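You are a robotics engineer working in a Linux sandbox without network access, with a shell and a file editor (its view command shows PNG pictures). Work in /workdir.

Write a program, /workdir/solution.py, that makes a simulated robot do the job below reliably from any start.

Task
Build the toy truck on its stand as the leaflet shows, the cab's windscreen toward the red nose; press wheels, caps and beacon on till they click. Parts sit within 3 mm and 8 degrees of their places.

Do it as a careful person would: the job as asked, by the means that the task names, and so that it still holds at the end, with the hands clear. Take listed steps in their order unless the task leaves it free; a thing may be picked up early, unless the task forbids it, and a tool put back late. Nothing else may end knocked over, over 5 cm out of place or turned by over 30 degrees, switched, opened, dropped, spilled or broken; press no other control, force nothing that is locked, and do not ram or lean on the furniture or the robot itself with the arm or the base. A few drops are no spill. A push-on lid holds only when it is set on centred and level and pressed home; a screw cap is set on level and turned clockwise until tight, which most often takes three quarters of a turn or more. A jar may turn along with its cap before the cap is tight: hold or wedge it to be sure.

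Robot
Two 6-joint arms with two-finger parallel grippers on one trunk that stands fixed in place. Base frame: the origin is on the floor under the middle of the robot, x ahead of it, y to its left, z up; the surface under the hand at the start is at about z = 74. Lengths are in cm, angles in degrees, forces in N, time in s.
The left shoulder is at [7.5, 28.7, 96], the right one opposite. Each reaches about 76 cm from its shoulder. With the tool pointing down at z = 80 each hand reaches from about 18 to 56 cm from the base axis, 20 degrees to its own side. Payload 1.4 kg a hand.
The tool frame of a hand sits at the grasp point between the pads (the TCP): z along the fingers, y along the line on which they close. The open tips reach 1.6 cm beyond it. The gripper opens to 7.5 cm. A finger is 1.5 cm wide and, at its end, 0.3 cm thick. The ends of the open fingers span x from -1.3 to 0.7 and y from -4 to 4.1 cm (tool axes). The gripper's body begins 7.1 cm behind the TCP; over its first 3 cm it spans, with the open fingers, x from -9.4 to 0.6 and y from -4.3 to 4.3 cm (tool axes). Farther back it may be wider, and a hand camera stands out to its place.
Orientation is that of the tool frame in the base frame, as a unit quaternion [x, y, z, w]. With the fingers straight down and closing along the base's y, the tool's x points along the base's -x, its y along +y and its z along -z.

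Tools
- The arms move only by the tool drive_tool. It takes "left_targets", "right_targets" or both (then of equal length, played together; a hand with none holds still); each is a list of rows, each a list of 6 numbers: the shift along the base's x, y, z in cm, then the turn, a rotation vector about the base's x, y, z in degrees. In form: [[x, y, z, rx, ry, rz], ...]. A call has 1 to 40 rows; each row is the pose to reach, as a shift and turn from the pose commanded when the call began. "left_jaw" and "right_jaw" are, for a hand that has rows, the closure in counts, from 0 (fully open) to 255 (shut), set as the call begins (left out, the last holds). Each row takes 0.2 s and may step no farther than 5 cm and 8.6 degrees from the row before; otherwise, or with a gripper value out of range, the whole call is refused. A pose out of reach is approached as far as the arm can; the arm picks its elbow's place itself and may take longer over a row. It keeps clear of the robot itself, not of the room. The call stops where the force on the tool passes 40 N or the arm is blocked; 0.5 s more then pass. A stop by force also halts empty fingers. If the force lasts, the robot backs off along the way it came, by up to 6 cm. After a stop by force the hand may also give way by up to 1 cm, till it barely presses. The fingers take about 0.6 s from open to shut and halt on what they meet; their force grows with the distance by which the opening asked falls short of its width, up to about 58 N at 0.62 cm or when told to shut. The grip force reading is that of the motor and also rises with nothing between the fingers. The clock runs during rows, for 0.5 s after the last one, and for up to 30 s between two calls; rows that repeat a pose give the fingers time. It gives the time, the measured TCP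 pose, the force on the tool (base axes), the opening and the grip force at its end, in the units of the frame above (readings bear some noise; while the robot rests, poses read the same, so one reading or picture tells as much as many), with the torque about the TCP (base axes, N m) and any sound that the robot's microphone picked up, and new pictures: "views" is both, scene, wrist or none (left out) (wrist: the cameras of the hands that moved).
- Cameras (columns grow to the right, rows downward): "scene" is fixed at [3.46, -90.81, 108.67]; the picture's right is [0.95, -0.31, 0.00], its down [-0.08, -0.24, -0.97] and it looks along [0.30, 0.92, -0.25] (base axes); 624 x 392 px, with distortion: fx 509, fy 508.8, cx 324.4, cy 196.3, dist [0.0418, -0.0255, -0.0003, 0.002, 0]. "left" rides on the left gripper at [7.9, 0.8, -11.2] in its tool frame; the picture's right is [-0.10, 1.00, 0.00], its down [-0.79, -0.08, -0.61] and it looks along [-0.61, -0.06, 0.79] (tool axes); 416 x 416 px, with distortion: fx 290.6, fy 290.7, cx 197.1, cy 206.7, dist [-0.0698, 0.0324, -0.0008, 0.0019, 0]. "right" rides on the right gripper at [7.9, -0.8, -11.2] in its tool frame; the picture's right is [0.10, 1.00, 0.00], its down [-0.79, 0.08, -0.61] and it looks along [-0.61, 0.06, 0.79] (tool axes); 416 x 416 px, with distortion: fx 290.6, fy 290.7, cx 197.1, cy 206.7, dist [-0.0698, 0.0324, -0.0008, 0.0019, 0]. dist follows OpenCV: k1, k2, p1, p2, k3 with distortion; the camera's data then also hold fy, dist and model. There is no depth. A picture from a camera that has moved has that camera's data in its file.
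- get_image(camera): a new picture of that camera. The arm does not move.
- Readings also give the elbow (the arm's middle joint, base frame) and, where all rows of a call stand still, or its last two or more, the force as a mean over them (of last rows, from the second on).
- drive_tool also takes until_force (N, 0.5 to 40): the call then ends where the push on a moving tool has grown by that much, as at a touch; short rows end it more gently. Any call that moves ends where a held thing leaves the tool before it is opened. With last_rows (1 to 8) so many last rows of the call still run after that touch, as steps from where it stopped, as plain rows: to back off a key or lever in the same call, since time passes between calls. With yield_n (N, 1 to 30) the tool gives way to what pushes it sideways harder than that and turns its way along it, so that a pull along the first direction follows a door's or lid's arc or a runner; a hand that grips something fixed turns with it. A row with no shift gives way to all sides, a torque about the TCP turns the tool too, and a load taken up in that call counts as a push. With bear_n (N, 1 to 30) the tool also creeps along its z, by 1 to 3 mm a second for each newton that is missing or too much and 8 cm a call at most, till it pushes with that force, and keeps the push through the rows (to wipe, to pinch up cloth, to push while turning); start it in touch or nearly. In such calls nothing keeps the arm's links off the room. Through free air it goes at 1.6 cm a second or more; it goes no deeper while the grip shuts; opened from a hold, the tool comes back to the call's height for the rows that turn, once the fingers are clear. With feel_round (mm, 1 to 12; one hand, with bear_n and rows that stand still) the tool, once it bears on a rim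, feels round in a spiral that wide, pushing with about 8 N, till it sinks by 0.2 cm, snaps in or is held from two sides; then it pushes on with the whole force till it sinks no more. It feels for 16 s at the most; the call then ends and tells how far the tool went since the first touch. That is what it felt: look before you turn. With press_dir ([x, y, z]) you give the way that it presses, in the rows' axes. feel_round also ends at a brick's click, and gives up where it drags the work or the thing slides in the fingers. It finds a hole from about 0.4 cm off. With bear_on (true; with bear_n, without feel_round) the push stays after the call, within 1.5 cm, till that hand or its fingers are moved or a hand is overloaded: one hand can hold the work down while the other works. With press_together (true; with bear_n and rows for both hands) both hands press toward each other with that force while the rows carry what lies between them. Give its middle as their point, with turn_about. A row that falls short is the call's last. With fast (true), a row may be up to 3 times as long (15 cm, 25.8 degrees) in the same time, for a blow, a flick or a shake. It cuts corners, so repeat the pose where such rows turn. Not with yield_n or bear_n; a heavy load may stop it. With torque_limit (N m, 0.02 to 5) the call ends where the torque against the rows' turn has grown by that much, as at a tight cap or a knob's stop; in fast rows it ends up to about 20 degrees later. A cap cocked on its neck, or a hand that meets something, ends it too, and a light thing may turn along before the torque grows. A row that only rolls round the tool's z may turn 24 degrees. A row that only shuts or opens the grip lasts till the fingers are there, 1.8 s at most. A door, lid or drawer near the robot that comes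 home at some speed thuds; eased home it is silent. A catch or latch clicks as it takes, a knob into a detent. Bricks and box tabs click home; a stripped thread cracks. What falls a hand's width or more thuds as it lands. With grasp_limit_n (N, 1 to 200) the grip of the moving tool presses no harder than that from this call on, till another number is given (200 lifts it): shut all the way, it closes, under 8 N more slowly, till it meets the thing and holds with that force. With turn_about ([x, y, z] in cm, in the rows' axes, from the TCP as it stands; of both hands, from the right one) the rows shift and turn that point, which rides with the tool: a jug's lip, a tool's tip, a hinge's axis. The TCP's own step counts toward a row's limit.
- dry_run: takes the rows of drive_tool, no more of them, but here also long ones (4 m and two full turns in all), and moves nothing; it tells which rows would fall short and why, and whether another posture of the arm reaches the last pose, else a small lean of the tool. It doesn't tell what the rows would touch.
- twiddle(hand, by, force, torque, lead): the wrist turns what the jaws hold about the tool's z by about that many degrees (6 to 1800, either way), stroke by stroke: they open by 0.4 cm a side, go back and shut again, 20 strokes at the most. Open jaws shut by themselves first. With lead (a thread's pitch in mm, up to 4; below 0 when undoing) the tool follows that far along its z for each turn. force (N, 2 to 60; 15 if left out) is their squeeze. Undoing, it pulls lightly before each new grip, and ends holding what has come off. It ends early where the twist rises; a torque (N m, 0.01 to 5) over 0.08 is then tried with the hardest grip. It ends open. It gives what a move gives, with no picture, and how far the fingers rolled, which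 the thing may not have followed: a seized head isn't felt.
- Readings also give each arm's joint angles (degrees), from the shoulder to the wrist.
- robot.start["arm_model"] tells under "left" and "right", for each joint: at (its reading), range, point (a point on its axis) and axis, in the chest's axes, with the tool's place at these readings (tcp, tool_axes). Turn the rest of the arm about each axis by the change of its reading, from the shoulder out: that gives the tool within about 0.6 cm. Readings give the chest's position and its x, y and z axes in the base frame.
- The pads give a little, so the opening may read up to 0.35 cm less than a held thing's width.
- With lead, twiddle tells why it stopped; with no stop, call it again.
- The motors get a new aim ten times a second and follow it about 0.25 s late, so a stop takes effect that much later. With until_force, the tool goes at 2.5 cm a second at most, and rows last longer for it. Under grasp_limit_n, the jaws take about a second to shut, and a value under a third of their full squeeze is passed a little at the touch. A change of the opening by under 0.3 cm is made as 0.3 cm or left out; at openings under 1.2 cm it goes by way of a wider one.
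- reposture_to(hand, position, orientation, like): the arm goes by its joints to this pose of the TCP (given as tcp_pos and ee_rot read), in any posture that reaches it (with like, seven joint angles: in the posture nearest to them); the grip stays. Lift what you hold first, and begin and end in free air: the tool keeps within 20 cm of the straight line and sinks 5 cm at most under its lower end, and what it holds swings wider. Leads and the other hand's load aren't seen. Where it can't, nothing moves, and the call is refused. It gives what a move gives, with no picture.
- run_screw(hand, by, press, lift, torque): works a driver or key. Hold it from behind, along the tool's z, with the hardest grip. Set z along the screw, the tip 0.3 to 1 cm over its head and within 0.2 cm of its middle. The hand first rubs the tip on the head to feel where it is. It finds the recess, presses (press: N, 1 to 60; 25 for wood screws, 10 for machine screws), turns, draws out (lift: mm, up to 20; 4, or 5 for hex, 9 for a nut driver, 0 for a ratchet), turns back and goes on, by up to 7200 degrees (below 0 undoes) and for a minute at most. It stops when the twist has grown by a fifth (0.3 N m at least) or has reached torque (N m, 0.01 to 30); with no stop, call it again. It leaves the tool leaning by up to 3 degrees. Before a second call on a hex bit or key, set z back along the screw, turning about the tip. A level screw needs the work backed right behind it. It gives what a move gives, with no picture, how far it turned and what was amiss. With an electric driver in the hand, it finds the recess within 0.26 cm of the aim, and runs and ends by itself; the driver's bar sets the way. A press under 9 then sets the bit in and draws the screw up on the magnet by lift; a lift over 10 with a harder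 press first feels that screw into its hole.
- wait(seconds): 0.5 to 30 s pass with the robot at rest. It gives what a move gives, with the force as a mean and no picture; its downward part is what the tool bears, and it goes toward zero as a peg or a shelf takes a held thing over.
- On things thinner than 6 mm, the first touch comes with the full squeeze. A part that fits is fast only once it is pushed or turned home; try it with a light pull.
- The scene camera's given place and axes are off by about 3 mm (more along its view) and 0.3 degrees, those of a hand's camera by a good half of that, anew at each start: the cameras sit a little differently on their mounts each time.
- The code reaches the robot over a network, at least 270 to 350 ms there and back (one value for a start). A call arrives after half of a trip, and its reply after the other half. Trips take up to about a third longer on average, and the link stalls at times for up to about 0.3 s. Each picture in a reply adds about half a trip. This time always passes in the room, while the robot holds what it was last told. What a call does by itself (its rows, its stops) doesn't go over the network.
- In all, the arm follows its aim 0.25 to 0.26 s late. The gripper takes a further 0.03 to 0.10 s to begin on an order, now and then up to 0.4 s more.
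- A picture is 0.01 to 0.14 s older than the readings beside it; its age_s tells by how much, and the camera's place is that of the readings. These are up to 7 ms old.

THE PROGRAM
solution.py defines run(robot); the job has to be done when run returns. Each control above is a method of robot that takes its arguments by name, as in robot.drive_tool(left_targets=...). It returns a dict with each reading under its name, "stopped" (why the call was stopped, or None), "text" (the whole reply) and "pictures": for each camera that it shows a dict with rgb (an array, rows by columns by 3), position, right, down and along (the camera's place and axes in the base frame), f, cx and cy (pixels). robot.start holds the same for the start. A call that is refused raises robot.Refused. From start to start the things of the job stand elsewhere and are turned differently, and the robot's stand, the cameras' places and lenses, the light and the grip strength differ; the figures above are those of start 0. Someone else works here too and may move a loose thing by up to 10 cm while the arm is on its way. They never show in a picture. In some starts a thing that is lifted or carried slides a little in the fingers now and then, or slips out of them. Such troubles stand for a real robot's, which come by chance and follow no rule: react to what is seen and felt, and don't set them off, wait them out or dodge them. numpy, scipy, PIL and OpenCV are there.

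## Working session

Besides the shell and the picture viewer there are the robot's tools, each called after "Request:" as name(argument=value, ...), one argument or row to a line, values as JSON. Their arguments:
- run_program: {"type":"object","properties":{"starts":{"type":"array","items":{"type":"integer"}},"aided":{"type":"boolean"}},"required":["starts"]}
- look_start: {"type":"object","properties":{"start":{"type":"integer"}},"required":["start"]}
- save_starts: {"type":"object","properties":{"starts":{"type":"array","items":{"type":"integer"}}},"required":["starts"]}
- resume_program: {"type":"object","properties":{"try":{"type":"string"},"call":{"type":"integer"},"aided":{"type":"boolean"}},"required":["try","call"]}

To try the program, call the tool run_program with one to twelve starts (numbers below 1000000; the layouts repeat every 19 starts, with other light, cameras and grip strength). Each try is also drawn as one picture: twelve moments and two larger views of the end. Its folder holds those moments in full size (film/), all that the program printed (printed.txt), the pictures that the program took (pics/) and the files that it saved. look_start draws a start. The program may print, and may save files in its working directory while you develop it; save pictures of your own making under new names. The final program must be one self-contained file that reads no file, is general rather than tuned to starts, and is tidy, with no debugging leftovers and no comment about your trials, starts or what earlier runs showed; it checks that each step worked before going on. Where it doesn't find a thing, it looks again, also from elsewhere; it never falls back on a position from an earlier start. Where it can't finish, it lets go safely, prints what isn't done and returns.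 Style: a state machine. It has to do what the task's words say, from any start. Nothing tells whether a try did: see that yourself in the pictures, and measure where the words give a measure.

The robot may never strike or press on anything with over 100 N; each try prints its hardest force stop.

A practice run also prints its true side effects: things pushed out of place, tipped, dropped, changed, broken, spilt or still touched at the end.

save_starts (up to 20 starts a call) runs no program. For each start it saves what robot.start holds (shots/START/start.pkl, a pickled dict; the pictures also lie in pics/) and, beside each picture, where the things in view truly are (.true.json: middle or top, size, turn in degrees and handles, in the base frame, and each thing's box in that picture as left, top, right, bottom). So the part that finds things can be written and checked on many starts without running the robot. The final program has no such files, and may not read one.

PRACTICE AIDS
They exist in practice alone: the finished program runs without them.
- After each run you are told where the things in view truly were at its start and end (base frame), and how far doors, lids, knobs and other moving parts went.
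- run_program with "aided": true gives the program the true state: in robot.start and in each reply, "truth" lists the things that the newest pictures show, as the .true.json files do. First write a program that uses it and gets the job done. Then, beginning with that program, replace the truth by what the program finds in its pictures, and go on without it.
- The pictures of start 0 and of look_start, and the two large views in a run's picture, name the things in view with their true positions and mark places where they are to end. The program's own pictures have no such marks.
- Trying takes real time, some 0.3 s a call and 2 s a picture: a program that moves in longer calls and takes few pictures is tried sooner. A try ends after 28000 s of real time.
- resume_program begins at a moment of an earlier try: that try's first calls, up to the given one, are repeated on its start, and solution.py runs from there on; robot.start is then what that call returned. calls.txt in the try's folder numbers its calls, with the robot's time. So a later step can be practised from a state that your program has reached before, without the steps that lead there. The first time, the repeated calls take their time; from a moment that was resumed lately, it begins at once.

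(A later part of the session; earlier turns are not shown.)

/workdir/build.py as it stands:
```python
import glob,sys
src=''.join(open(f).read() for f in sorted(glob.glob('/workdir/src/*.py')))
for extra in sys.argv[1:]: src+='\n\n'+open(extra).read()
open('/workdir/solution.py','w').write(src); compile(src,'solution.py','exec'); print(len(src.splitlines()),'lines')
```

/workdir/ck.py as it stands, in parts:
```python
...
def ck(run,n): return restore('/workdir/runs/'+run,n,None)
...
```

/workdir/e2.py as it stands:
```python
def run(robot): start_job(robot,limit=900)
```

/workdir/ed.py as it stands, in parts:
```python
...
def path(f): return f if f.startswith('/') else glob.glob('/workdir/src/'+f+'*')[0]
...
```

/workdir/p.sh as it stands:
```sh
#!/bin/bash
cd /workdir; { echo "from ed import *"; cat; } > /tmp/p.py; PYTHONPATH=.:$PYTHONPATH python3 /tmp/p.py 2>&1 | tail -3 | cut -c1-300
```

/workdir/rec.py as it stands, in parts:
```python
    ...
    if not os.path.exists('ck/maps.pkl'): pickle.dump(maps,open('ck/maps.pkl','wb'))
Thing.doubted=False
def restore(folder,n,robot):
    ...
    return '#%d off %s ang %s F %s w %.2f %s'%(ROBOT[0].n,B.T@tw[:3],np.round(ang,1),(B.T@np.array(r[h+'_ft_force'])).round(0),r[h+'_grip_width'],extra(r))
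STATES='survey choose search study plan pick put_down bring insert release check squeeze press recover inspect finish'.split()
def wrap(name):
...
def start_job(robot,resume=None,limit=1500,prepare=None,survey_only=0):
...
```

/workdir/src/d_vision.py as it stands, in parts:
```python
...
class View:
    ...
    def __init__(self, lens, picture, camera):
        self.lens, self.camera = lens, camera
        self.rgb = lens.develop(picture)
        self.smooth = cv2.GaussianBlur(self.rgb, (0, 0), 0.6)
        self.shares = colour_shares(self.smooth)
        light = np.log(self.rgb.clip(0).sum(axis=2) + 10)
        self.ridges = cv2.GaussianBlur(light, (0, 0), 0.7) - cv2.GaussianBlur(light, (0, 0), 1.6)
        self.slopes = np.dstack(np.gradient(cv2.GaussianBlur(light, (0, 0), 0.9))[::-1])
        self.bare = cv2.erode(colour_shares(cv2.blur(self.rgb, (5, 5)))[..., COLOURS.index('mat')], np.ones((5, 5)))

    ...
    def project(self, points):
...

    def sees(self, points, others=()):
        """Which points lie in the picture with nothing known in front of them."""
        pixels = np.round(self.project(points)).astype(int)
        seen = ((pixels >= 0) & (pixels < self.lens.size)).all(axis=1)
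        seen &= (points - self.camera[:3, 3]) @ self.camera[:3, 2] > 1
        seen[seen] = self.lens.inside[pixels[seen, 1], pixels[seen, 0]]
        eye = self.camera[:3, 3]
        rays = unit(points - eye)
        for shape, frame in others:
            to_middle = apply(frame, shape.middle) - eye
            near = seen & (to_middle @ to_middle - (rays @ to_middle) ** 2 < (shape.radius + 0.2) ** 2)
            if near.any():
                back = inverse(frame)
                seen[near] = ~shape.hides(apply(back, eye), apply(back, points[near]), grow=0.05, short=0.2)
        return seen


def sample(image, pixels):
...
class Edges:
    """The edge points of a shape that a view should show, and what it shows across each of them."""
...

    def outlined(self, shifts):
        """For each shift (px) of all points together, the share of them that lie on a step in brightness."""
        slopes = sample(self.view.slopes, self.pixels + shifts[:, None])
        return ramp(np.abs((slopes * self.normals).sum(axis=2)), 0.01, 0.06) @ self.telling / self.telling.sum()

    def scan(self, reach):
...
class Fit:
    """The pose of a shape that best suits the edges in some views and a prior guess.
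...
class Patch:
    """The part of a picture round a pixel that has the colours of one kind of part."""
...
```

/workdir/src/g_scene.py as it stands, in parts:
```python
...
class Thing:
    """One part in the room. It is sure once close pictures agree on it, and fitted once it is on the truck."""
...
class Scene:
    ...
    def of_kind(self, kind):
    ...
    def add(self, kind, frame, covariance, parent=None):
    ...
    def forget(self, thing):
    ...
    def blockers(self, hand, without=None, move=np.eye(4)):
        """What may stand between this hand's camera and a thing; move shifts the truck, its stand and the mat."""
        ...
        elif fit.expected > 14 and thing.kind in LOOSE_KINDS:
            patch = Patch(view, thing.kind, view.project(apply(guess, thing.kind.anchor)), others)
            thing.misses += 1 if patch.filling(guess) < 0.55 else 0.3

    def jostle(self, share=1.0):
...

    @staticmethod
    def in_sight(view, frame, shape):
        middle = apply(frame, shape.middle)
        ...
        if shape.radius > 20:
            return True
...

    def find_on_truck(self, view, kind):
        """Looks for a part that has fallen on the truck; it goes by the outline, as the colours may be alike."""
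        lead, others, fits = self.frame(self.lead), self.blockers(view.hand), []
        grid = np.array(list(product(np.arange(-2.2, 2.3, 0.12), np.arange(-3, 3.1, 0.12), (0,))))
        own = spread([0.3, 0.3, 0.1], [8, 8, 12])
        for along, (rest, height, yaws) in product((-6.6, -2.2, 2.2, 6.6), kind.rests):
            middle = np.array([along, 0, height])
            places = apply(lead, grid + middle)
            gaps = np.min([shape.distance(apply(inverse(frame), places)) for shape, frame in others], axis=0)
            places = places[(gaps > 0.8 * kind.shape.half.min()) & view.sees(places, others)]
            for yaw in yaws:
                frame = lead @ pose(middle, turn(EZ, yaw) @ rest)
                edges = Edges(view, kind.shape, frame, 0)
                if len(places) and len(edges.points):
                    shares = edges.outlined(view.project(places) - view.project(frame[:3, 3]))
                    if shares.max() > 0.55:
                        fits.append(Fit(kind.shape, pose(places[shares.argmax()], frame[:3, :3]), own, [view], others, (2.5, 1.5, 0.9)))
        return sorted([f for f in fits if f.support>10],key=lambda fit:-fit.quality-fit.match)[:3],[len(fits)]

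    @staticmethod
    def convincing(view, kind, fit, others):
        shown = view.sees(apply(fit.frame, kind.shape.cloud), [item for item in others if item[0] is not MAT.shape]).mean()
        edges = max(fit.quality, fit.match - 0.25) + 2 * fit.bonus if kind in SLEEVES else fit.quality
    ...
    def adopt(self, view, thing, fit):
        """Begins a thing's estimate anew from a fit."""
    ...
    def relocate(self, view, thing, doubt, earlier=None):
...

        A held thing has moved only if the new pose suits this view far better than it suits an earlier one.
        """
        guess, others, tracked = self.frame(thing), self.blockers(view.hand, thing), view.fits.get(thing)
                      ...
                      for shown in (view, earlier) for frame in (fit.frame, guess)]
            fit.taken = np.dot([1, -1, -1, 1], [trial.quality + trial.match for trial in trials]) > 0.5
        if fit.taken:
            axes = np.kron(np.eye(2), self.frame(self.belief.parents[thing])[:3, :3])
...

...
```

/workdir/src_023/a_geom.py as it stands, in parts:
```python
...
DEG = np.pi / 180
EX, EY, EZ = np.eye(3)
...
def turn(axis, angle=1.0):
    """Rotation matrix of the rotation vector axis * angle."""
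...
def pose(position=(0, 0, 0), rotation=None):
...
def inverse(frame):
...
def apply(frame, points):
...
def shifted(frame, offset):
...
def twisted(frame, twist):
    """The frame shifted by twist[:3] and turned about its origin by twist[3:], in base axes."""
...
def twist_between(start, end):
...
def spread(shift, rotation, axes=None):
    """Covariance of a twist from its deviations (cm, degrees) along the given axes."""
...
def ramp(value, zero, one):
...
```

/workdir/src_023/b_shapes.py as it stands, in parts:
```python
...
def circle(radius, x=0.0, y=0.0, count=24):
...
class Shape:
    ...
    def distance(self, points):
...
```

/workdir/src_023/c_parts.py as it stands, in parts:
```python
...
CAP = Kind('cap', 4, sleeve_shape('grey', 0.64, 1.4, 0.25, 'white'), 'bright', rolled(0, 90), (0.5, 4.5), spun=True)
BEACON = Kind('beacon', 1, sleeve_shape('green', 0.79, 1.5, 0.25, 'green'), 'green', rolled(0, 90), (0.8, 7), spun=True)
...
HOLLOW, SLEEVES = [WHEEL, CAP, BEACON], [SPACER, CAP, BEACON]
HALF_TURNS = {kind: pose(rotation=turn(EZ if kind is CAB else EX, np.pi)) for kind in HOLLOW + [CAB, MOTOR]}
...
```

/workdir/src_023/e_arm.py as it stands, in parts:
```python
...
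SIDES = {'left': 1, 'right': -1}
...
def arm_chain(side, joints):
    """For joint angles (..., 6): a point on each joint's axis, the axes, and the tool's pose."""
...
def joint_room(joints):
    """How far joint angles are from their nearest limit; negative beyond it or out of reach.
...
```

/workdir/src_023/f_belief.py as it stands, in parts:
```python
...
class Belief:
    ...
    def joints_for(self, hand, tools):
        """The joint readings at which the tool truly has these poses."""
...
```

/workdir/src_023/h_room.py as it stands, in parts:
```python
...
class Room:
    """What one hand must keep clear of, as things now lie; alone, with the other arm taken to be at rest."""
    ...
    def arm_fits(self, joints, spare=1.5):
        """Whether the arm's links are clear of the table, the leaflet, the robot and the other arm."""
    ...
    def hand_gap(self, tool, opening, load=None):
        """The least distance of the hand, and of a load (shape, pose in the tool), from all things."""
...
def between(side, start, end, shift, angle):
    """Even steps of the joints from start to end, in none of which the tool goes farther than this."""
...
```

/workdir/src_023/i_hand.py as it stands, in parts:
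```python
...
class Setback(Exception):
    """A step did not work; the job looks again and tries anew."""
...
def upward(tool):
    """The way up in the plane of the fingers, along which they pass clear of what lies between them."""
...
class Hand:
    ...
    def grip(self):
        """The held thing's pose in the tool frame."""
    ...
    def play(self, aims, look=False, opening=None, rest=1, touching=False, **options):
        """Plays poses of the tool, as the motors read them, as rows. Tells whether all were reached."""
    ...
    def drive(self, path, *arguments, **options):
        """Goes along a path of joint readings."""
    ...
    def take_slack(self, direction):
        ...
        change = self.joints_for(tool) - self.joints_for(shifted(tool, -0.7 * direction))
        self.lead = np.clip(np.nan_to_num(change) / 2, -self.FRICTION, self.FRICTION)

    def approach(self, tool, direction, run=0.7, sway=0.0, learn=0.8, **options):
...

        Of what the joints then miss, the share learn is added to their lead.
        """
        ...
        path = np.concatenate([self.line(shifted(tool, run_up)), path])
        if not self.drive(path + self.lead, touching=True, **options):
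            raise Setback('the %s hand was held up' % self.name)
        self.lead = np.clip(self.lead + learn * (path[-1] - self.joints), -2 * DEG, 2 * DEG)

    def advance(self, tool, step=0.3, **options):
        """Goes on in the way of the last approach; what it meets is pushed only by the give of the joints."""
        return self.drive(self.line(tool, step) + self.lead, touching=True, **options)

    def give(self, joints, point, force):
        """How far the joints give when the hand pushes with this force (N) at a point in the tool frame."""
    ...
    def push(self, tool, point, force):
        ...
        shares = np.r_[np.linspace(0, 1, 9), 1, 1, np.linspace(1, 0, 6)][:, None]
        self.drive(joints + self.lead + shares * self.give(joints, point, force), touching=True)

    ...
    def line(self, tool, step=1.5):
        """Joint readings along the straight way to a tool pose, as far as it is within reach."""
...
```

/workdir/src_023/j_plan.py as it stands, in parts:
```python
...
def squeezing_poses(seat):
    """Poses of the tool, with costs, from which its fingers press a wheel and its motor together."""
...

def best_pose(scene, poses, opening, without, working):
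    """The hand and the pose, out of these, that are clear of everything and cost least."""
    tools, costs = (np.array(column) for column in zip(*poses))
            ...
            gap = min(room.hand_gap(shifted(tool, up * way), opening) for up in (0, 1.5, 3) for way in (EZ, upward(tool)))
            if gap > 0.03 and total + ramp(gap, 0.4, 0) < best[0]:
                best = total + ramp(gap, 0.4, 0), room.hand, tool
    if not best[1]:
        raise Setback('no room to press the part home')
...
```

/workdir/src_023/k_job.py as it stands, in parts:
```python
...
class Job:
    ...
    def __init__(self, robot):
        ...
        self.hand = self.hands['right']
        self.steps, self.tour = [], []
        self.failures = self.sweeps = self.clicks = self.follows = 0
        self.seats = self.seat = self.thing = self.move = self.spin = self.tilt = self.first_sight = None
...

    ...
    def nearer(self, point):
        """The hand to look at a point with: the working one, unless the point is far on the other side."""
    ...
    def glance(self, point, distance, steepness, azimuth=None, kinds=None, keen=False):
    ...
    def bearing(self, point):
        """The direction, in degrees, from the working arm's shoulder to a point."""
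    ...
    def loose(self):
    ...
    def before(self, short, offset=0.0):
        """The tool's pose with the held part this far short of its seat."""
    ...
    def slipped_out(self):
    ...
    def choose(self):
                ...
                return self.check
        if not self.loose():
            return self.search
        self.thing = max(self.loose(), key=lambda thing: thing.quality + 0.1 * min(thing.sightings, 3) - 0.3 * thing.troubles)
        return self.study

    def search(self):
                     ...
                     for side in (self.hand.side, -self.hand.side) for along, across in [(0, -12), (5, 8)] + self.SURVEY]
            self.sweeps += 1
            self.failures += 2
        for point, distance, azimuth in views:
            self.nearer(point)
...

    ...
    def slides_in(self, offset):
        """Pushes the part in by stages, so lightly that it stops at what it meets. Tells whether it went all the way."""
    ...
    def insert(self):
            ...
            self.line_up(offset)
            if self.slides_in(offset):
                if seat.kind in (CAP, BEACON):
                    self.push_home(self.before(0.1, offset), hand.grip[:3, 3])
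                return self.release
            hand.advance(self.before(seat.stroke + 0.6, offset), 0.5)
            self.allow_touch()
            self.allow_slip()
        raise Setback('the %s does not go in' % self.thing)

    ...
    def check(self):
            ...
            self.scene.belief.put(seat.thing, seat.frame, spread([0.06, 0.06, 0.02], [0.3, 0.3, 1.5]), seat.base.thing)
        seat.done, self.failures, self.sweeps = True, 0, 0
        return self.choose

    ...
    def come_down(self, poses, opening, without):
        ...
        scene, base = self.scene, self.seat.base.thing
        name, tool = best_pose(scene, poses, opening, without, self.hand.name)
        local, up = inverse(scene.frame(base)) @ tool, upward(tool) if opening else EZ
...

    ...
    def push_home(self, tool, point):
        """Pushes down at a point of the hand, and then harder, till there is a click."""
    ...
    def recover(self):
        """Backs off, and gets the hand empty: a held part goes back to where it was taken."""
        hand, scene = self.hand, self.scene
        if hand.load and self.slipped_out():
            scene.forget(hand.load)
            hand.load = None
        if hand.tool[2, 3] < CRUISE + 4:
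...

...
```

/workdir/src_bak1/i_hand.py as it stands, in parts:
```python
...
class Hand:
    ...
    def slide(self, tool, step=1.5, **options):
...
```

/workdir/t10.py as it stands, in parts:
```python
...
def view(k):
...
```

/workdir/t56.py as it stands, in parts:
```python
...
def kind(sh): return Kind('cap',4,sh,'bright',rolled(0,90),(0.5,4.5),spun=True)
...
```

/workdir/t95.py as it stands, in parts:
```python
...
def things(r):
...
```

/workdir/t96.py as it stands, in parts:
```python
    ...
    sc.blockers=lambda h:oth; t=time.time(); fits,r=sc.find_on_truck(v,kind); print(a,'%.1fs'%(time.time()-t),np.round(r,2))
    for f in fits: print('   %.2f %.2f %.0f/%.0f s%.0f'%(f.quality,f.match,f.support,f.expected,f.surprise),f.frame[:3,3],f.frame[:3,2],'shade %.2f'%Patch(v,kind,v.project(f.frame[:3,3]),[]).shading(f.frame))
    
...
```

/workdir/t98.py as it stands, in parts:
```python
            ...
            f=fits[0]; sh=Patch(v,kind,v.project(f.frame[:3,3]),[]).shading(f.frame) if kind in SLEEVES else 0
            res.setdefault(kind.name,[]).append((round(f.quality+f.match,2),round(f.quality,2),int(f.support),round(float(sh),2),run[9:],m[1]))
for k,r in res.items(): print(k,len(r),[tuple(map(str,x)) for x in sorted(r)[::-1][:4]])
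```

```bash
cd /workdir && export OMP_NUM_THREADS=1 OPENBLAS_NUM_THREADS=1; cat > t99.py <<'E'
from ck import *
job,st=ck('023_start66',235); seat=job.seat; scene=job.scene
tools,costs=(np.array(c) for c in zip(*squeezing_poses(seat)))
for hand in SIDES:
    room=Room(scene,hand,[seat.thing,seat.base.thing],alone=True)
    free=np.minimum(*(joint_room(scene.belief.joints_for(hand, tools + pose(up * EZ) - np.eye(4))) for up in (0, 2)))
    idx=np.flatnonzero(free>-1*DEG); print(hand,len(idx),free.max()/DEG)
    out=[]
    for i in idx:
        tool=tools[i]; out.append((min(room.hand_gap(shifted(tool, up * way), 5.2) for up in (0, 1.5, 3) for way in (EZ, upward(tool))),free[i]/DEG,costs[i],room.arm_fits(scene.belief.joints_for(hand,tool)),tool[:3,2],(scene.belief.joints_for(hand,tool)/DEG).round()))
    for o in sorted(out,key=lambda o:-o[0])[:8]: print('   gap %.2f free %.1f cost %.1f'%o[:3],o[3:])
E
python3 t99.py; grep -n "def joint_room" -B12 -A8 src/e_arm.py
```

```text
left 29 8.316471211678452
   gap 0.09 free 0.8 cost 3.2 (np.True_, array([ 0.13, -0.71, -0.69]), array([ 22.,  76.,  32.,  43.,  53., -67.]))
   gap 0.01 free 1.5 cost 3.5 (np.True_, array([ 0.17, -0.64, -0.75]), array([ 24.,  75.,  33.,  43.,  59., -67.]))
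   gap 0.00 free -0.8 cost 2.9 (np.True_, array([ 0.09, -0.77, -0.63]), array([ 20.,  78.,  30.,  43.,  48., -67.]))
   gap -0.00 free 4.6 cost 3.6 (np.True_, array([ 0.15, -0.71, -0.69]), array([ 22.,  72.,  40.,  37.,  54., -67.]))
   gap -0.02 free 3.1 cost 3.3 (np.True_, array([ 0.12, -0.77, -0.63]), array([ 21.,  74.,  38.,  36.,  48., -67.]))
   gap -0.04 free 1.7 cost 3.5 (np.True_, array([ 0.24, -0.34, -0.91]), array([ 22.,  75.,  34.,  49.,  78., 107.]))
   gap -0.08 free 1.6 cost 3.8 (np.True_, array([ 0.21, -0.58, -0.79]), array([ 25.,  74.,  33.,  44.,  65., -67.]))
   gap -0.09 free 5.8 cost 3.9 (np.True_, array([ 0.19, -0.64, -0.74]), array([ 24.,  71.,  41.,  37.,  60., -67.]))
right 8 3.652235124481068
   gap 0.05 free -0.8 cost 3.4 (np.True_, array([ 0.11,  0.86, -0.49]), array([ 18.,  78.,  37.,  32.,  40., -62.]))
   gap -0.02 free -0.5 cost 3.7 (np.True_, array([ 0.15,  0.76, -0.63]), array([ 21.,  78.,  33.,  40.,  51., -64.]))
   gap -0.03 free 1.1 cost 3.8 (np.True_, array([ 0.14,  0.82, -0.56]), array([ 19.,  76.,  39.,  33.,  46., -63.]))
   gap -0.05 free 1.7 cost 3.8 (np.True_, array([ 0.12,  0.86, -0.49]), array([ 18.,  75.,  43.,  27.,  41., -62.]))
   gap -0.10 free 1.0 cost 4.0 (np.True_, array([ 0.19,  0.71, -0.68]), array([ 22.,  76.,  34.,  40.,  57., -65.]))
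   gap -0.11 free 2.9 cost 4.1 (np.True_, array([ 0.18,  0.76, -0.62]), array([ 21.,  74.,  40.,  34.,  51., -65.]))
   gap -0.13 free 3.6 cost 4.2 (np.True_, array([ 0.16,  0.82, -0.55]), array([ 20.,  73.,  44.,  28.,  46., -64.]))
   gap -0.14 free 3.7 cost 4.2 (np.True_, array([ 0.14,  0.86, -0.48]), array([ 18.,  73.,  47.,  23.,  41., -63.]))
49-    out = np.hypot(wrist[..., 0], wrist[..., 1]) - SHOULDER_OUT - WRIST_LINK * np.sin(pitch)
50-    up = wrist[..., 2] - WRIST_LINK * np.cos(pitch)
51-    lower = np.hypot(FOREARM, ELBOW_OUT)
52-    cosine = (out ** 2 + up ** 2 - UPPER_ARM ** 2 - lower ** 2) / (2 * UPPER_ARM * lower)
53-    bend = np.arccos(np.where(np.abs(cosine) <= 1, cosine, np.nan))
54-    shoulder = np.arctan2(out, up) - np.arctan2(lower * np.sin(bend), UPPER_ARM + lower * np.cos(bend))
55-    elbow = bend + np.arctan2(ELBOW_OUT, FOREARM)
56-    return np.stack([-side * heading, shoulder, elbow, pitch - shoulder - elbow,
57-                     np.pi / 2 - side * np.arctan2(-local[..., 1, 2], local[..., 2, 2]),
58-                     -side * np.arctan2(-local[..., 0, 1], local[..., 0, 0])], axis=-1)
59-
60-
61:def joint_room(joints):
62-    """How far joint angles are from their nearest limit; negative beyond it or out of reach.
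63-
64-    A nearly straight elbow turns far for little way, so there 6 degrees stand for each cm of reach that is left.
65-    """
66-    room = np.minimum(joints - JOINT_RANGE[:, 0], JOINT_RANGE[:, 1] - joints).min(axis=-1)
67-    straight = np.arctan2(ELBOW_OUT, FOREARM)
68-    left = (UPPER_ARM + FOREARM) * (np.cos((JOINT_RANGE[2, 0] - straight) / 2) - np.cos((joints[..., 2] - straight) / 2))
69-    return np.nan_to_num(np.minimum(room, 6 * DEG * left), nan=-1.0)
```

```bash
cd /workdir && export OMP_NUM_THREADS=1 OPENBLAS_NUM_THREADS=1; python3 t96.py 023_30:512:cap 023_24:630:cap 023_30:604:cap 023_55:428:cap 023_31:84:motor 023_31:56:motor 023_54:132:motor 023_66:408:spacer | grep -A1 "^023"
```

```text
023_30:512:cap 1.0s [76]
   0.66 0.85 19/29 s6 [52.01 -0.59 80.28] [0.99 0.1  0.06] shade 0.68
--
023_24:630:cap 0.8s [57]
   0.52 0.86 17/33 s1 [55.55  0.39 80.48] [ 0.99  0.05 -0.09] shade 0.18
--
023_30:604:cap 0.8s [57]
   0.60 0.74 21/35 s2 [56.26  5.23 80.39] [-0.01 -1.    0.02] shade 0.30
--
023_55:428:cap 1.1s [76]
   0.47 0.69 19/40 s1 [ 52.78 -10.84  80.39] [ 0.98 -0.2  -0.07] shade 0.73
--
023_31:84:motor 7.3s [175]
   0.62 0.93 37/60 s2 [45.51 -0.66 80.25] [-1.    0.01 -0.  ] shade 0.13
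--
023_31:56:motor 8.4s [208]
   0.58 0.82 41/71 s2 [45.36  2.57 80.2 ] [-1.    0.01  0.01] shade 0.21
--
023_54:132:motor 7.4s [193]
   0.58 0.69 17/30 s3 [50.23  5.92 80.18] [-0.17  0.98  0.06] shade 0.19
--
023_66:408:spacer 0.6s [35]
   0.40 0.66 21/53 s4 [59.53 13.72 78.32] [0.04 0.1  0.99] shade 0.48
```

View /workdir/v/a.png

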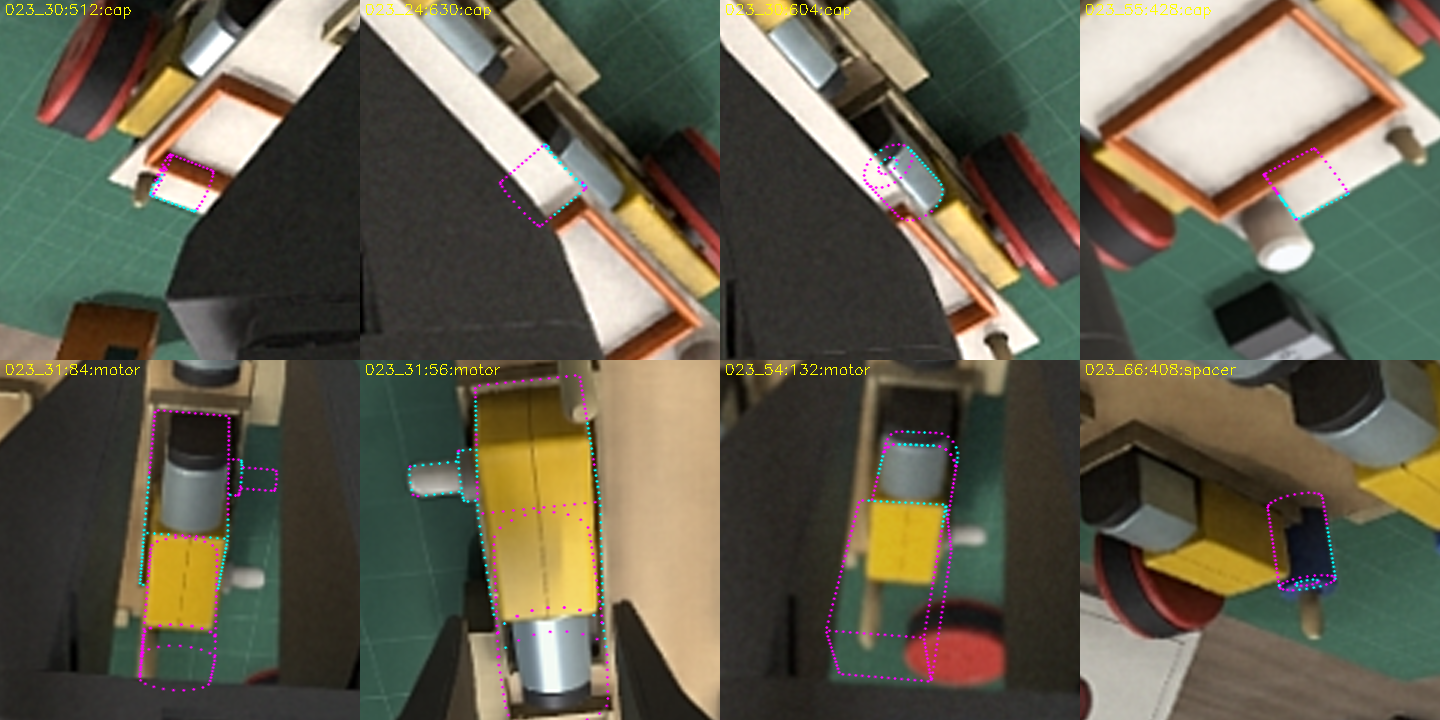

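```bash
cd /workdir && export OMP_NUM_THREADS=1 OPENBLAS_NUM_THREADS=1; ./p.sh <<'E'
sub('d_vision','''    def outlined(self, shifts):
        """For each shift (px) of all points together, the share of them that lie on a step in brightness."""
        slopes = sample(self.view.slopes, self.pixels + shifts[:, None])
        return ramp(np.abs((slopes * self.normals).sum(axis=2)), 0.01, 0.06) @ self.telling / self.telling.sum()
''','''    def outlined(self, slopes, shifts):
        """For each shift (px) of all points together, the share of them across which the brightness has a slope."""
        across = (sample(slopes, self.pixels + shifts[:, None]) * self.normals).sum(axis=2)
        return ramp(np.abs(across), 0.01, 0.05) @ self.telling / self.telling.sum()
''')
sub('d_vision','''        self.slopes = np.dstack(np.gradient(cv2.GaussianBlur(light, (0, 0), 0.9))[::-1])
''','')
sub('d_vision','''    def sees(self, points''','''    def strange_slopes(self, others):
        """The slopes of the brightness, but for those at the edges of these shapes."""
        slopes = np.dstack(np.gradient(cv2.GaussianBlur(np.log(self.rgb.sum(axis=2) + 10), (0, 0), 0.9))[::-1])
        for shape, frame in others:
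            edges = Edges(self, shape, frame, 0, [item for item in others if item[1] is not frame])
            for pixel in edges.pixels.round().astype(int).tolist() if len(edges.points) else ():
                cv2.circle(slopes, pixel, 3, (0, 0), -1)
        return slopes

    def sees(self, points''')
between('g_scene','    def find_on_truck(','    @staticmethod\n    def convincing(','''    def find_on_truck(self, view, kind):
        """Looks for a part that has fallen on the truck; it goes by the outline, as the colours may be alike."""
        lead, others, rated = self.frame(self.lead), self.blockers(view.hand), []
        grid = np.array(list(product(np.arange(-2.2, 2.3, 0.12), np.arange(-2.6, 2.7, 0.12), (0,))))
        slopes, own = view.strange_slopes(others), spread([0.3, 0.3, 0.1], [8, 8, 12])
        for along, (rest, height, yaws) in product((-6.6, -2.2, 2.2, 6.6), kind.rests):
            middle = np.array([along, 0, height])
            places = apply(lead, grid + middle)
            gaps = np.min([shape.distance(apply(inverse(frame), places)) for shape, frame in others], axis=0)
            places = places[(gaps > 0.8 * kind.shape.half.min()) & view.sees(places, others)]
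            for yaw in yaws:
                frame = lead @ pose(middle, turn(EZ, yaw) @ rest)
                edges = Edges(view, kind.shape, frame, 0)
                if len(places) and len(edges.points) > 20:
                    shares = edges.outlined(slopes, view.project(places) - view.project(frame[:3, 3]))
                    rated.append((shares.max(), pose(places[shares.argmax()], frame[:3, :3])))
        fits=[]
        for share, guess in sorted(rated, key=lambda item: -item[0])[:6]:
            fit = Fit(kind.shape, guess, own, [view], others, (2.5, 1.5, 0.9)); fit.share=share; fits.append(fit)
        return sorted(fits,key=lambda fit:-fit.quality-fit.match-fit.share)[:3],[f.share for f in fits]

''')
E
python3 build.py rec.py e2.py; sed -i "s/print('   %.2f %.2f %.0f/print('   sh %.2f'%f.share,'%.2f %.2f %.0f/" t96.py; python3 t96.py 023_33:450:cap 023_33:451:cap 023_33:449:cap;  sed -i 's/(round(f.quality+f.match,2),/(round(float(f.quality+f.match+f.share),2),round(float(f.share),2),/' t98.py; python3 t98.py
```

```text
3182 lines
023_33:450:cap 0.4s [0.61 0.55 0.55 0.54 0.54 0.53]
   sh 0.54 0.31 0.75 18/57 s1 [47.11 -0.   80.42] [-0.91  0.42  0.01] shade 0.76
   sh 0.54 0.36 0.58 14/40 s1 [48.13 -5.86 80.41] [ 0.04  1.   -0.02] shade 0.43
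   sh 0.53 0.34 0.44 13/38 s1 [48.12 -5.94 80.42] [-0.03 -1.    0.01] shade 0.49
023_33:451:cap 0.3s [0.62 0.59 0.57 0.55 0.53 0.52]
   sh 0.62 0.43 0.79 25/59 s1 [47.09 -0.04 80.45] [-0.91  0.39  0.11] shade 0.74
   sh 0.55 0.34 0.57 20/58 s2 [46.92 -0.18 80.4 ] [-0.39 -0.9  -0.17] shade 0.53
   sh 0.57 0.29 0.55 17/59 s2 [47.1  -0.07 80.42] [-0.85  0.53  0.08] shade 0.72
023_33:449:cap 0.3s [0.57 0.55 0.52 0.52 0.51 0.5 ]
   sh 0.50 0.41 0.60 25/59 s1 [47.51 -5.86 80.4 ] [ 0.02  1.   -0.06] shade 0.39
   sh 0.55 0.26 0.64 16/60 s1 [47.17 -0.05 80.38] [ 0.91 -0.38 -0.14] shade 0.80
   sh 0.57 0.20 0.56 14/71 s1 [47.31 -0.16 80.44] [-0.03 -0.12  0.99] shade 0.60
motor 17 [('1.59', '0.44', '0.49', '15', '0.0', '54', '132'), ('1.41', '0.48', '0.18', '5', '0.0', '55', '160'), ('1.24', '0.67', '0.07', '5', '0.0', '30', '54'), ('1.22', '0.62', '0.07', '5', '0.0', '31', '112')]
wheel 28 [('1.12', '0.44', '0.11', '3', '0.0', '54', '258'), ('1.1', '0.45', '0.09', '2', '0.0', '32', '230'), ('1.06', '0.41', '0.06', '0', '0.0', '31', '250'), ('0.97', '0.59', '0.03', '2', '0.0', '54', '230')]
spacer 18 [('1.54', '0.52', '0.13', '1', '0.2', '32', '308'), ('1.12', '0.4', '0.08', '5', '0.23', '32', '292'), ('1.0', '0.42', '0.06', '2', '0.06', '44', '330'), ('0.95', '0.49', '0.04', '2', '0.26', '54', '314')]
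cap 23 [('1.64', '0.65', '0.42', '24', '0.37', '22', '376'), ('1.59', '0.57', '0.33', '8', '0.27', '44', '440'), ('1.57', '0.56', '0.39', '23', '0.44', '66', '468'), ('1.5', '0.49', '0.38', '22', '0.26', '54', '462')]
cab 6 [('0.66', '0.2', '0.05', '4', '0.0', '31', '486'), ('0.62', '0.24', '0.05', '8', '0.0', '32', '514'), ('0.55', '0.24', '0.03', '1', '0.0', '22', '456'), ('0.53', '0.22', '0.03', '2', '0.0', '32', '494')]
battery 8 [('1.22', '0.41', '0.24', '6', '0.0', '30', '672'), ('1.14', '0.6', '0.17', '3', '0.0', '44', '584'), ('1.01', '0.51', '0.09', '2', '0.0', '54', '542'), ('0.86', '0.31', '0.2', '7', '0.0', '54', '576')]
beacon 5 [('1.26', '0.47', '0.06', '2', '0.05', '54', '574'), ('1.08', '0.63', '0.04', '2', '0.14', '32', '510'), ('0.91', '0.26', '0.08', '7', '0.09', '31', '502'), ('0.85', '0.42', '0.05', '3', '0.48', '66', '612')]
```

```bash
cd /workdir && export OMP_NUM_THREADS=1 OPENBLAS_NUM_THREADS=1; ./p.sh <<'E'
between('g_scene','        fits=[]\n        for share, guess','    @staticmethod\n    def convincing(','''        best, least = None, 1.68
        for share, guess in sorted(rated, key=lambda item: -item[0])[:6]:
            fit = Fit(kind.shape, guess, own, [view], others, (2.5, 1.5, 0.9))
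            shading = Patch(view, kind, view.project(fit.frame[:3, 3]), []).shading(fit.frame) if kind in SLEEVES else 0.6
            fit.guess, fit.own, fit.merit = guess, own, share + fit.quality + fit.match + shading - 0.6
            if fit.support > 10 and fit.merit > least:
                best, least = fit, fit.merit
        if best:
            self.adopt(view, self.add(kind, best.guess, own), best)
        return bool(best)

''')
sub('g_scene','''        A held thing has moved only if the new pose suits this view far better than it suits an earlier one.
''','''        A held thing has moved only downward, and if the new pose suits this view far better than an earlier one.
''')
sub('g_scene','''            fit.taken = np.dot([1, -1, -1, 1], [trial.quality + trial.match for trial in trials]) > 0.5
''','''            slide = fit.frame[:3, 3] - guess[:3, 3]
            fit.taken = (np.dot([1, -1, -1, 1], [trial.quality + trial.match for trial in trials]) > 0.5
                         and slide[2] < 0.25 and fit.match > tracked.match + 0.2 * np.linalg.norm(slide))
''')
sub('i_hand','''        self.lead = np.clip(np.nan_to_num(change) / 2, -self.FRICTION, self.FRICTION)
''','''        slack = np.clip(np.nan_to_num(change) / 2, -self.FRICTION, self.FRICTION)
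        self.lead = twist_between(*arm_chain(self.side, np.array([self.joints, self.joints + slack]))[2])

    def creep(self, path, **options):
        """Goes along a path of joint readings with the lead added, and keeps pushing on what it meets."""
        return self.play([twisted(aim, self.lead) for aim in arm_chain(self.side, path)[2]], touching=True, **options)
''')
sub('i_hand','''        Of what the joints then miss, the share learn is added to their lead.''','''        Of what the tool then misses, the share learn is added to the lead.''')
sub('i_hand','''        if not self.drive(path + self.lead, touching=True, **options):
            raise Setback('the %s hand was held up' % self.name)
        self.lead = np.clip(self.lead + learn * (path[-1] - self.joints), -2 * DEG, 2 * DEG)
''','''        if not self.creep(path, **options):
            raise Setback('the %s hand was held up' % self.name)
        miss = twist_between(*arm_chain(self.side, np.array([self.joints, path[-1]]))[2])
        self.lead = np.clip(self.lead + learn * miss, -2 * self.LAG, 2 * self.LAG)
        self.lead[:3] -= max(self.lead[:3] @ direction - 0.4, 0) * direction
''')
sub('i_hand','return self.drive(self.line(tool, step) + self.lead, touching=True, **options)','return self.creep(self.line(tool, step), **options)')
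sub('i_hand','self.drive(joints + self.lead + shares * self.give(joints, point, force), touching=True)','self.creep(joints + shares * self.give(joints, point, force))')
sub('j_plan','''def best_pose(scene, poses, opening, without, working):
    """The hand and the pose, out of these, that are clear of everything and cost least."""''','''def best_pose(scene, poses, opening, without, working, brush):
    """The hand and the pose, out of these, that are clear of everything, but for a brush (cm), and cost least."""''')
sub('j_plan','''            if gap > 0.03 and total + ramp(gap, 0.4, 0) < best[0]:
                best = total + ramp(gap, 0.4, 0), room.hand, tool
''','''            total += ramp(gap, 0.4, 0) + 3 * ramp(gap, 0.03, -0.2)
            if gap > 0.03 - brush and total < best[0]:
                best = total, room.hand, tool
''')
sub('k_job','best_pose(scene, poses, opening, without, self.hand.name)','best_pose(scene, poses, opening, without, self.hand.name, min(0.08 * self.failures, 0.3))')
sub('k_job','''            if self.slides_in(offset):
                if seat.kind in (CAP, BEACON):
                    self.push_home(self.before(0.1, offset), hand.grip[:3, 3])
                return self.release
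''','''            if self.slides_in(offset):
                if seat.kind in (CAP, BEACON):
                    self.push_home(self.before(0.1, offset), hand.grip[:3, 3])
                    if hand.clicks == self.clicks and self.failures < 2:
                        raise Setback('the %s did not click' % self.thing)
                return self.release
''')
sub('k_job','''        if not self.loose():
            return self.search
        self.thing = max(self.loose(), key=lambda thing: thing.quality + 0.1 * min(thing.sightings, 3) - 0.3 * thing.troubles)
        return self.study
''','''        kind = self.seats[0].kind
        if self.mishap and len(self.scene.of_kind(kind)) < kind.count:
            return self.look_over
        if not self.loose():
            return self.search
        self.thing = max(self.loose(), key=lambda thing: thing.quality + 0.1 * min(thing.sightings, 3) - 0.3 * thing.troubles)
        return self.study

    def look_over(self):
        """Looks whether a missing part has fallen on the truck, where it would be in the way."""
        scene, self.mishap = self.scene, False
        for along, azimuth in ((-4, 30), (4, -30), (-4, -30), (4, 30)):
            point = apply(scene.frame(scene.lead), along * EX)
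            self.nearer(point)
            view = self.glance(point, 18, 70, self.bearing(point) + azimuth)
            if view and scene.find_on_truck(view, self.seats[0].kind):
                self.thing = scene.things[-1]
                return self.study
        return self.choose
''')
sub('k_job','''            self.sweeps += 1
            self.failures += 2
''','''            self.sweeps, self.failures, self.mishap = self.sweeps + 1, self.failures + 2, True
''')
sub('k_job','''        hand, scene = self.hand, self.scene
        if hand.load and self.slipped_out():
''','''        hand, scene = self.hand, self.scene
        self.mishap = self.mishap or bool(scene.lead) and np.linalg.norm(hand.tool[:2, 3] - scene.frame(scene.lead)[:2, 3]) < 16
        if hand.load and self.slipped_out():
''')
sub('k_job','''        self.steps, self.tour = [], []
''','''        self.steps, self.tour, self.mishap = [], [], False
''')
sub('k_job','''        seat.done, self.failures, self.sweeps = True, 0, 0
''','''        seat.done, self.failures, self.sweeps, self.mishap = True, 0, 0, False
''')
E
sed -i "s/STATES='survey choose search/STATES='survey choose look_over search/; s/^Thing.doubted=False/Thing.doubted=False; Job.mishap=False/" rec.py; python3 build.py rec.py e2.py; cat dry.py | head -60; cat e3.py
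```

```text
3215 lines
# kinematic dry run of the whole job: no vision, no physics
from t16 import *
import types, traceback
class Refused(Exception): pass
class Bot:
    Refused=Refused
    def __init__(s,start):
        s.start=start; s.cmd={h:read_pose(start,h) for h in SIDES}; s.w={h:7.5 for h in SIDES}; s.n=0; s.job=None; s.rows=0
    def reading(s,heard=None):
        r=dict(stopped=None,text='',pictures={},heard=heard)
        for h in SIDES: r[h+'_tcp_pos']=s.cmd[h][:3,3]; r[h+'_ee_rot']=Rotation.from_matrix(s.cmd[h][:3,:3]).as_quat(); r[h+'_grip_width']=s.w[h]
        return r
    def drive_tool(s,**k):
        s.n+=1; heard=None
        for h in SIDES:
            if h+'_targets' in k:
                rows=np.array(k[h+'_targets']); s.rows+=len(rows); assert len(rows)<=40 and np.isfinite(rows).all()
                fr=[s.cmd[h]]+[twisted(s.cmd[h],r*[1,1,1,DEG,DEG,DEG]) for r in rows]
                for a,b in zip(fr,fr[1:]):
                    t=twist_between(a,b); assert np.linalg.norm(t[:3])<=5 and np.linalg.norm(t[3:])<=8.6*DEG,('row',t)
                s.cmd[h]=fr[-1]
                if h+'_jaw' in k:
                    s.w[h]=min(7.5,7.6*(1-k[h+'_jaw']/255))
                    if k[h+'_jaw']==255 and s.state=='pick': s.w[h]=s.job.move.width-.1
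                    if k[h+'_jaw']==255 and s.state=='squeeze': s.w[h]=3.8; heard='snap'
        if s.state=='press' and len(rows)==18: heard='snap'
        return s.reading(heard)
V=types.SimpleNamespace(fits={},anchored=True)
Hand.look=lambda s:V
Scene.check_ends=lambda s,v,t:setattr(t,'ends_known',True)
Scene.observe=lambda *a:V
Scene.check_fingers=Scene.find_leaflet=Scene.discover=lambda *a:None
Scene.review=Hand.sees=lambda *a:True
Scene.shows_post=lambda *a:False
Job.verdict=lambda *a:True
_route=Room.route
def route(self,start,end,opening,load=None,margin=1.0):
    r=_route(self,start,end,opening,load,margin)
    if r is None and os.environ.get('WHY'):
        b=self.scene.belief
        for nm,q in (('start',start),('end',end)):
            T=b.tool_at(self.hand,q); print('  ',nm,(q/DEG).round(),T[:3,3].round(1),'z',T[:3,2].round(2),'fits',self.arm_fits(q,.5),'gap %.2f %.2f'%(self.hand_gap(T,opening),self.hand_gap(T,opening,load)),'low %.1f'%self.lowest(T,opening,load))
            for up in (1,2,4,7):
                q2=b.joints_near(self.hand,shifted(T,up*EZ)); T2=b.tool_at(self.hand,q2); print('      up',up,'room %.0f'%(joint_room(q2)/DEG),self.arm_fits(q2,.5),'gap %.2f'%self.hand_gap(T2,opening,load),end='')
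            print()
        qa,qb=[b.joints_near(self.hand,shifted(b.tool_at(self.hand,q),5*EZ)) for q in (start,end)]
        for a,c in ((start,qa),(qa,qb),(qb,end)):
            print('   leg',' '.join('%s%.1f/%.0f'%('' if self.arm_fits(q,.5) else 'X',self.hand_gap(b.tool_at(self.hand,q),opening,load),self.lowest(b.tool_at(self.hand,q),opening,load)) for q in between(self.side,a,c,1.5,5*DEG)))
        if os.environ['WHY']=='1': sys.exit()
    return r
Room.route=route
def dry(s,seed=0,show=False,move=None):
    sc=mkscene(s); bot=Bot(pickle.load(open(f'shots/{s}/start.pkl','rb'))); job=Job(bot); bot.job=job
    for h in job.hands.values(): h.scene=sc; h.view=V
    sc.cover[:]=0; job.scene=sc; sc.read(bot.start); rng=np.random.default_rng(seed*100+s)
    for h in SIDES: sc.belief.values[h]=np.r_[Belief.ARM_SPREAD*rng.normal(size=18)*np.r_[[.4]*3,[.7]*15],np.zeros(6)]*(seed>0)
    for t in sc.things: t.sure=True; t.fitted=t.kind not in LOOSE_KINDS
    job.steps=leaflet_steps(sc); out=[]; state=job.choose; t0=time.time(); moves=0; bad=0
    while state and bot.n<1200:
        bot.state=name=state.__name__; t1=time.time()
def run(robot): start_job(robot,limit=900,survey_only=1)
```

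```bash
cd /workdir && export OMP_NUM_THREADS=1 OPENBLAS_NUM_THREADS=1; sed -i "s/^Scene.check_fingers=Scene.find_leaflet=/Scene.find_on_truck=Scene.check_fingers=Scene.find_leaflet=/; s/if s.state=='press' and len(rows)==18/if s.state in ('press','insert') and len(rows)==18/" dry.py; cat > e2.py <<'E'
def run(robot):
    if robot.start['clock']>5: start_job(robot,resume=('023_start33',451,'recover'),limit=560)
    else: start_job(robot,limit=900)
E
python3 build.py rec.py e2.py; ls runs/023_start33/ck | sort -n | awk '$1>440 && $1<460' | tr '\n' ' '; time python3 dry.py bad 1 9 18 2>&1 | tail -12 | cut -c1-200; df -h /workdir | tail -1
```

```text
3217 lines
46.pkl 441.pkl 449.pkl 451.pkl 452.pkl 458.pkl 459.pkl == start 9 seed 1 [58.   6.5] cpu 71 moves 35 calls 456 rows 4432 bad 0
!slow plan 16
== start 18 seed 1 [43.  -8.5] cpu 36 moves 28 calls 388 rows 3647 bad 0
/dev/vda        252G   19G   64G  23% /
real	1m47.780s
user	1m36.169s
sys	0m10.807s
```

```bash
cd /workdir && export OMP_NUM_THREADS=1 OPENBLAS_NUM_THREADS=1; ./p.sh <<'E'
sub('k_job','''        seat.thing.fitted = seat.thing.sure = seat.done = False
        seat.thing = None
''','''        if seat.kind is CAP:
            self.scene.forget(seat.thing)
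        seat.thing.fitted = seat.thing.sure = seat.done = False
        seat.thing.astray, seat.thing = True, None
''')
sub('k_job','''        self.thing = max(self.loose(), key=lambda thing: thing.quality + 0.1 * min(thing.sightings, 3) - 0.3 * thing.troubles)
''','''        self.thing = max(self.loose(), key=Thing.priority)
''')
sub('k_job','''                self.thing = scene.things[-1]
                return self.study
''','''                break
''')
sub('g_scene','''            self.adopt(view, self.add(kind, best.guess, own), best)
''','''            thing = self.add(kind, best.guess, own)
            thing.astray = True
            self.adopt(view, thing, best)
''')
sub('g_scene','''        self.sure = self.fitted = self.ends_known = self.doubted = False
''','''        self.sure = self.fitted = self.ends_known = self.doubted = self.astray = False
''')
sub('g_scene','''        return self.ends_known or self.kind not in HALF_TURNS
''','''        return self.ends_known or self.kind not in HALF_TURNS

    def priority(self):
        """Parts that are astray on the truck are taken first, and then those that were seen best."""
        return self.astray + self.quality + 0.1 * min(self.sightings, 3) - 0.3 * self.troubles
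''')
sub('k_job','''        hand.load = thing
        thing.carries += 1
''','''        hand.load, thing.astray = thing, False
        thing.carries += 1
''')
E
sed -i "s/^Thing.doubted=False;/Thing.doubted=Thing.astray=False;/" rec.py; sed -i "s/451,'recover'/450,'check'/" e2.py; ls runs/023_start33/ck | grep -E "^4(49|50|51)"; python3 - <<'E'
from ck import *
for n in (449,451): print(n,ck('023_start33',n)[1])
E
```

```text
449.pkl
451.pkl
449 check
451 study
```

```bash
cd /workdir && export OMP_NUM_THREADS=1 OPENBLAS_NUM_THREADS=1; sed -i "s/450,'check'/449,'check'/" e2.py; python3 build.py rec.py e2.py; grep -n "" runs/023_start33/calls.txt | sed -n '1,3p;448,452p' | cut -c1-150; ls -d runs/023_start33
```

```text
3224 lines
1:1 3.9 s drive_tool
2:2 7.0 s drive_tool
3:3 10.9 s drive_tool
448:448 1403.1 s drive_tool
449:449 1405.4 s drive_tool
450:450 1412.4 s drive_tool
451:451 1416.6 s drive_tool
452:452 1422.5 s drive_tool
runs/023_start33
```

Request:
resume_program(
  try="023_start33",
  call=449,
  aided=true,
)

```text
start 33: the program ran to its end; ended at 1737 s after 111 calls; force stops 0; side effects: none; picture: runs/024_start33/film.png
truly, at the start (base frame, cm): drive motor middle [46.0, 26.6, 76.4], turned 94.0 degrees; drive motor middle [47.2, 13.0, 76.7], turned -117.0 degrees; drive motor middle [54.3, 27.7, 76.2], turned 107.0 degrees; drive motor middle [55.8, 15.6, 76.7], turned -78.0 degrees; spacer middle [27.5, -33.6, 75.1], turned 2.0 degrees; spacer middle [53.0, -38.9, 76.2], turned 124.0 degrees; spacer middle [41.1, -44.3, 75.1], turned -42.0 degrees; spacer middle [37.9, -43.2, 75.1], turned 63.0 degrees; truck deck middle [34.0, -8.5, 76.6], turned -91.0 degrees; truck cab middle [40.9, -24.8, 77.3], turned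 -83.0 degrees; battery pack middle [54.0, -32.0, 75.9], turned -84.0 degrees; bottle cap wheel middle [29.6, 21.1, 75.9], turned 41.0 degrees; bottle cap wheel middle [30.7, 10.0, 75.9], turned 20.0 degrees; bottle cap wheel middle [36.6, 27.4, 75.4], turned 110.0 degrees; bottle cap wheel middle [40.7, 15.5, 75.9], turned -17.0 degrees; post cap middle [33.3, 3.4, 75.8], turned 110.0 degrees
truly, at the end (base frame, cm): drive motor middle [44.9, -4.3, 78.2], turned -91.0 degrees; drive motor middle [51.5, -4.5, 78.2], turned -92.0 degrees; drive motor middle [51.2, -12.7, 78.2], turned 89.0 degrees; drive motor middle [44.6, -12.5, 78.2], turned 89.0 degrees; spacer middle [49.6, -16.9, 78.2], turned 10.0 degrees; spacer middle [45.9, -16.8, 78.2], turned 75.0 degrees; truck deck middle [48.0, -8.5, 79.9], turned -92.0 degrees; truck cab middle [40.9, -24.8, 77.3], turned -83.0 degrees; battery pack middle [54.0, -32.0, 75.9], turned -84.0 degrees; bottle cap wheel middle [52.6, -14.8, 78.2], turned 89.0 degrees; bottle cap wheel middle [43.4, -2.2, 78.2], turned -91.0 degrees; bottle cap wheel middle [53.0, -2.5, 78.2], turned 88.0 degrees; bottle cap wheel middle [43.0, -14.5, 78.2], turned -91.0 degrees; post cap middle [49.6, -16.9, 80.5], turned -29.0 degrees; post cap middle [45.8, -16.8, 80.5], turned 134.0 degrees; post cap middle [50.2, -0.2, 80.5], turned 4.0 degrees
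Setback: the cap does not sit in its place.
Setback: the cap does not go in.
Setback: the cap slipped out of the fingers.
^^^^^^^^^^^^^^^^^^^^^^^^^^^^
  File "solution.py", line 1970, in play
    self.take(self.robot.drive_tool(**arguments))
              ~~~~~~~~~~~~~~~~~~~~~^^^^^^^^^^^^^
  File "solution.py", line 3121, in call
    if s.n>=s.limit or os.path.exists('/workdir/STOP'): raise Limit('dev limit')
                                                        ^^^^^^^^^^^^^^^^^^^^^^^^
<run_path>.Limit: dev limit

calls 560 real 864 cpu 37
```

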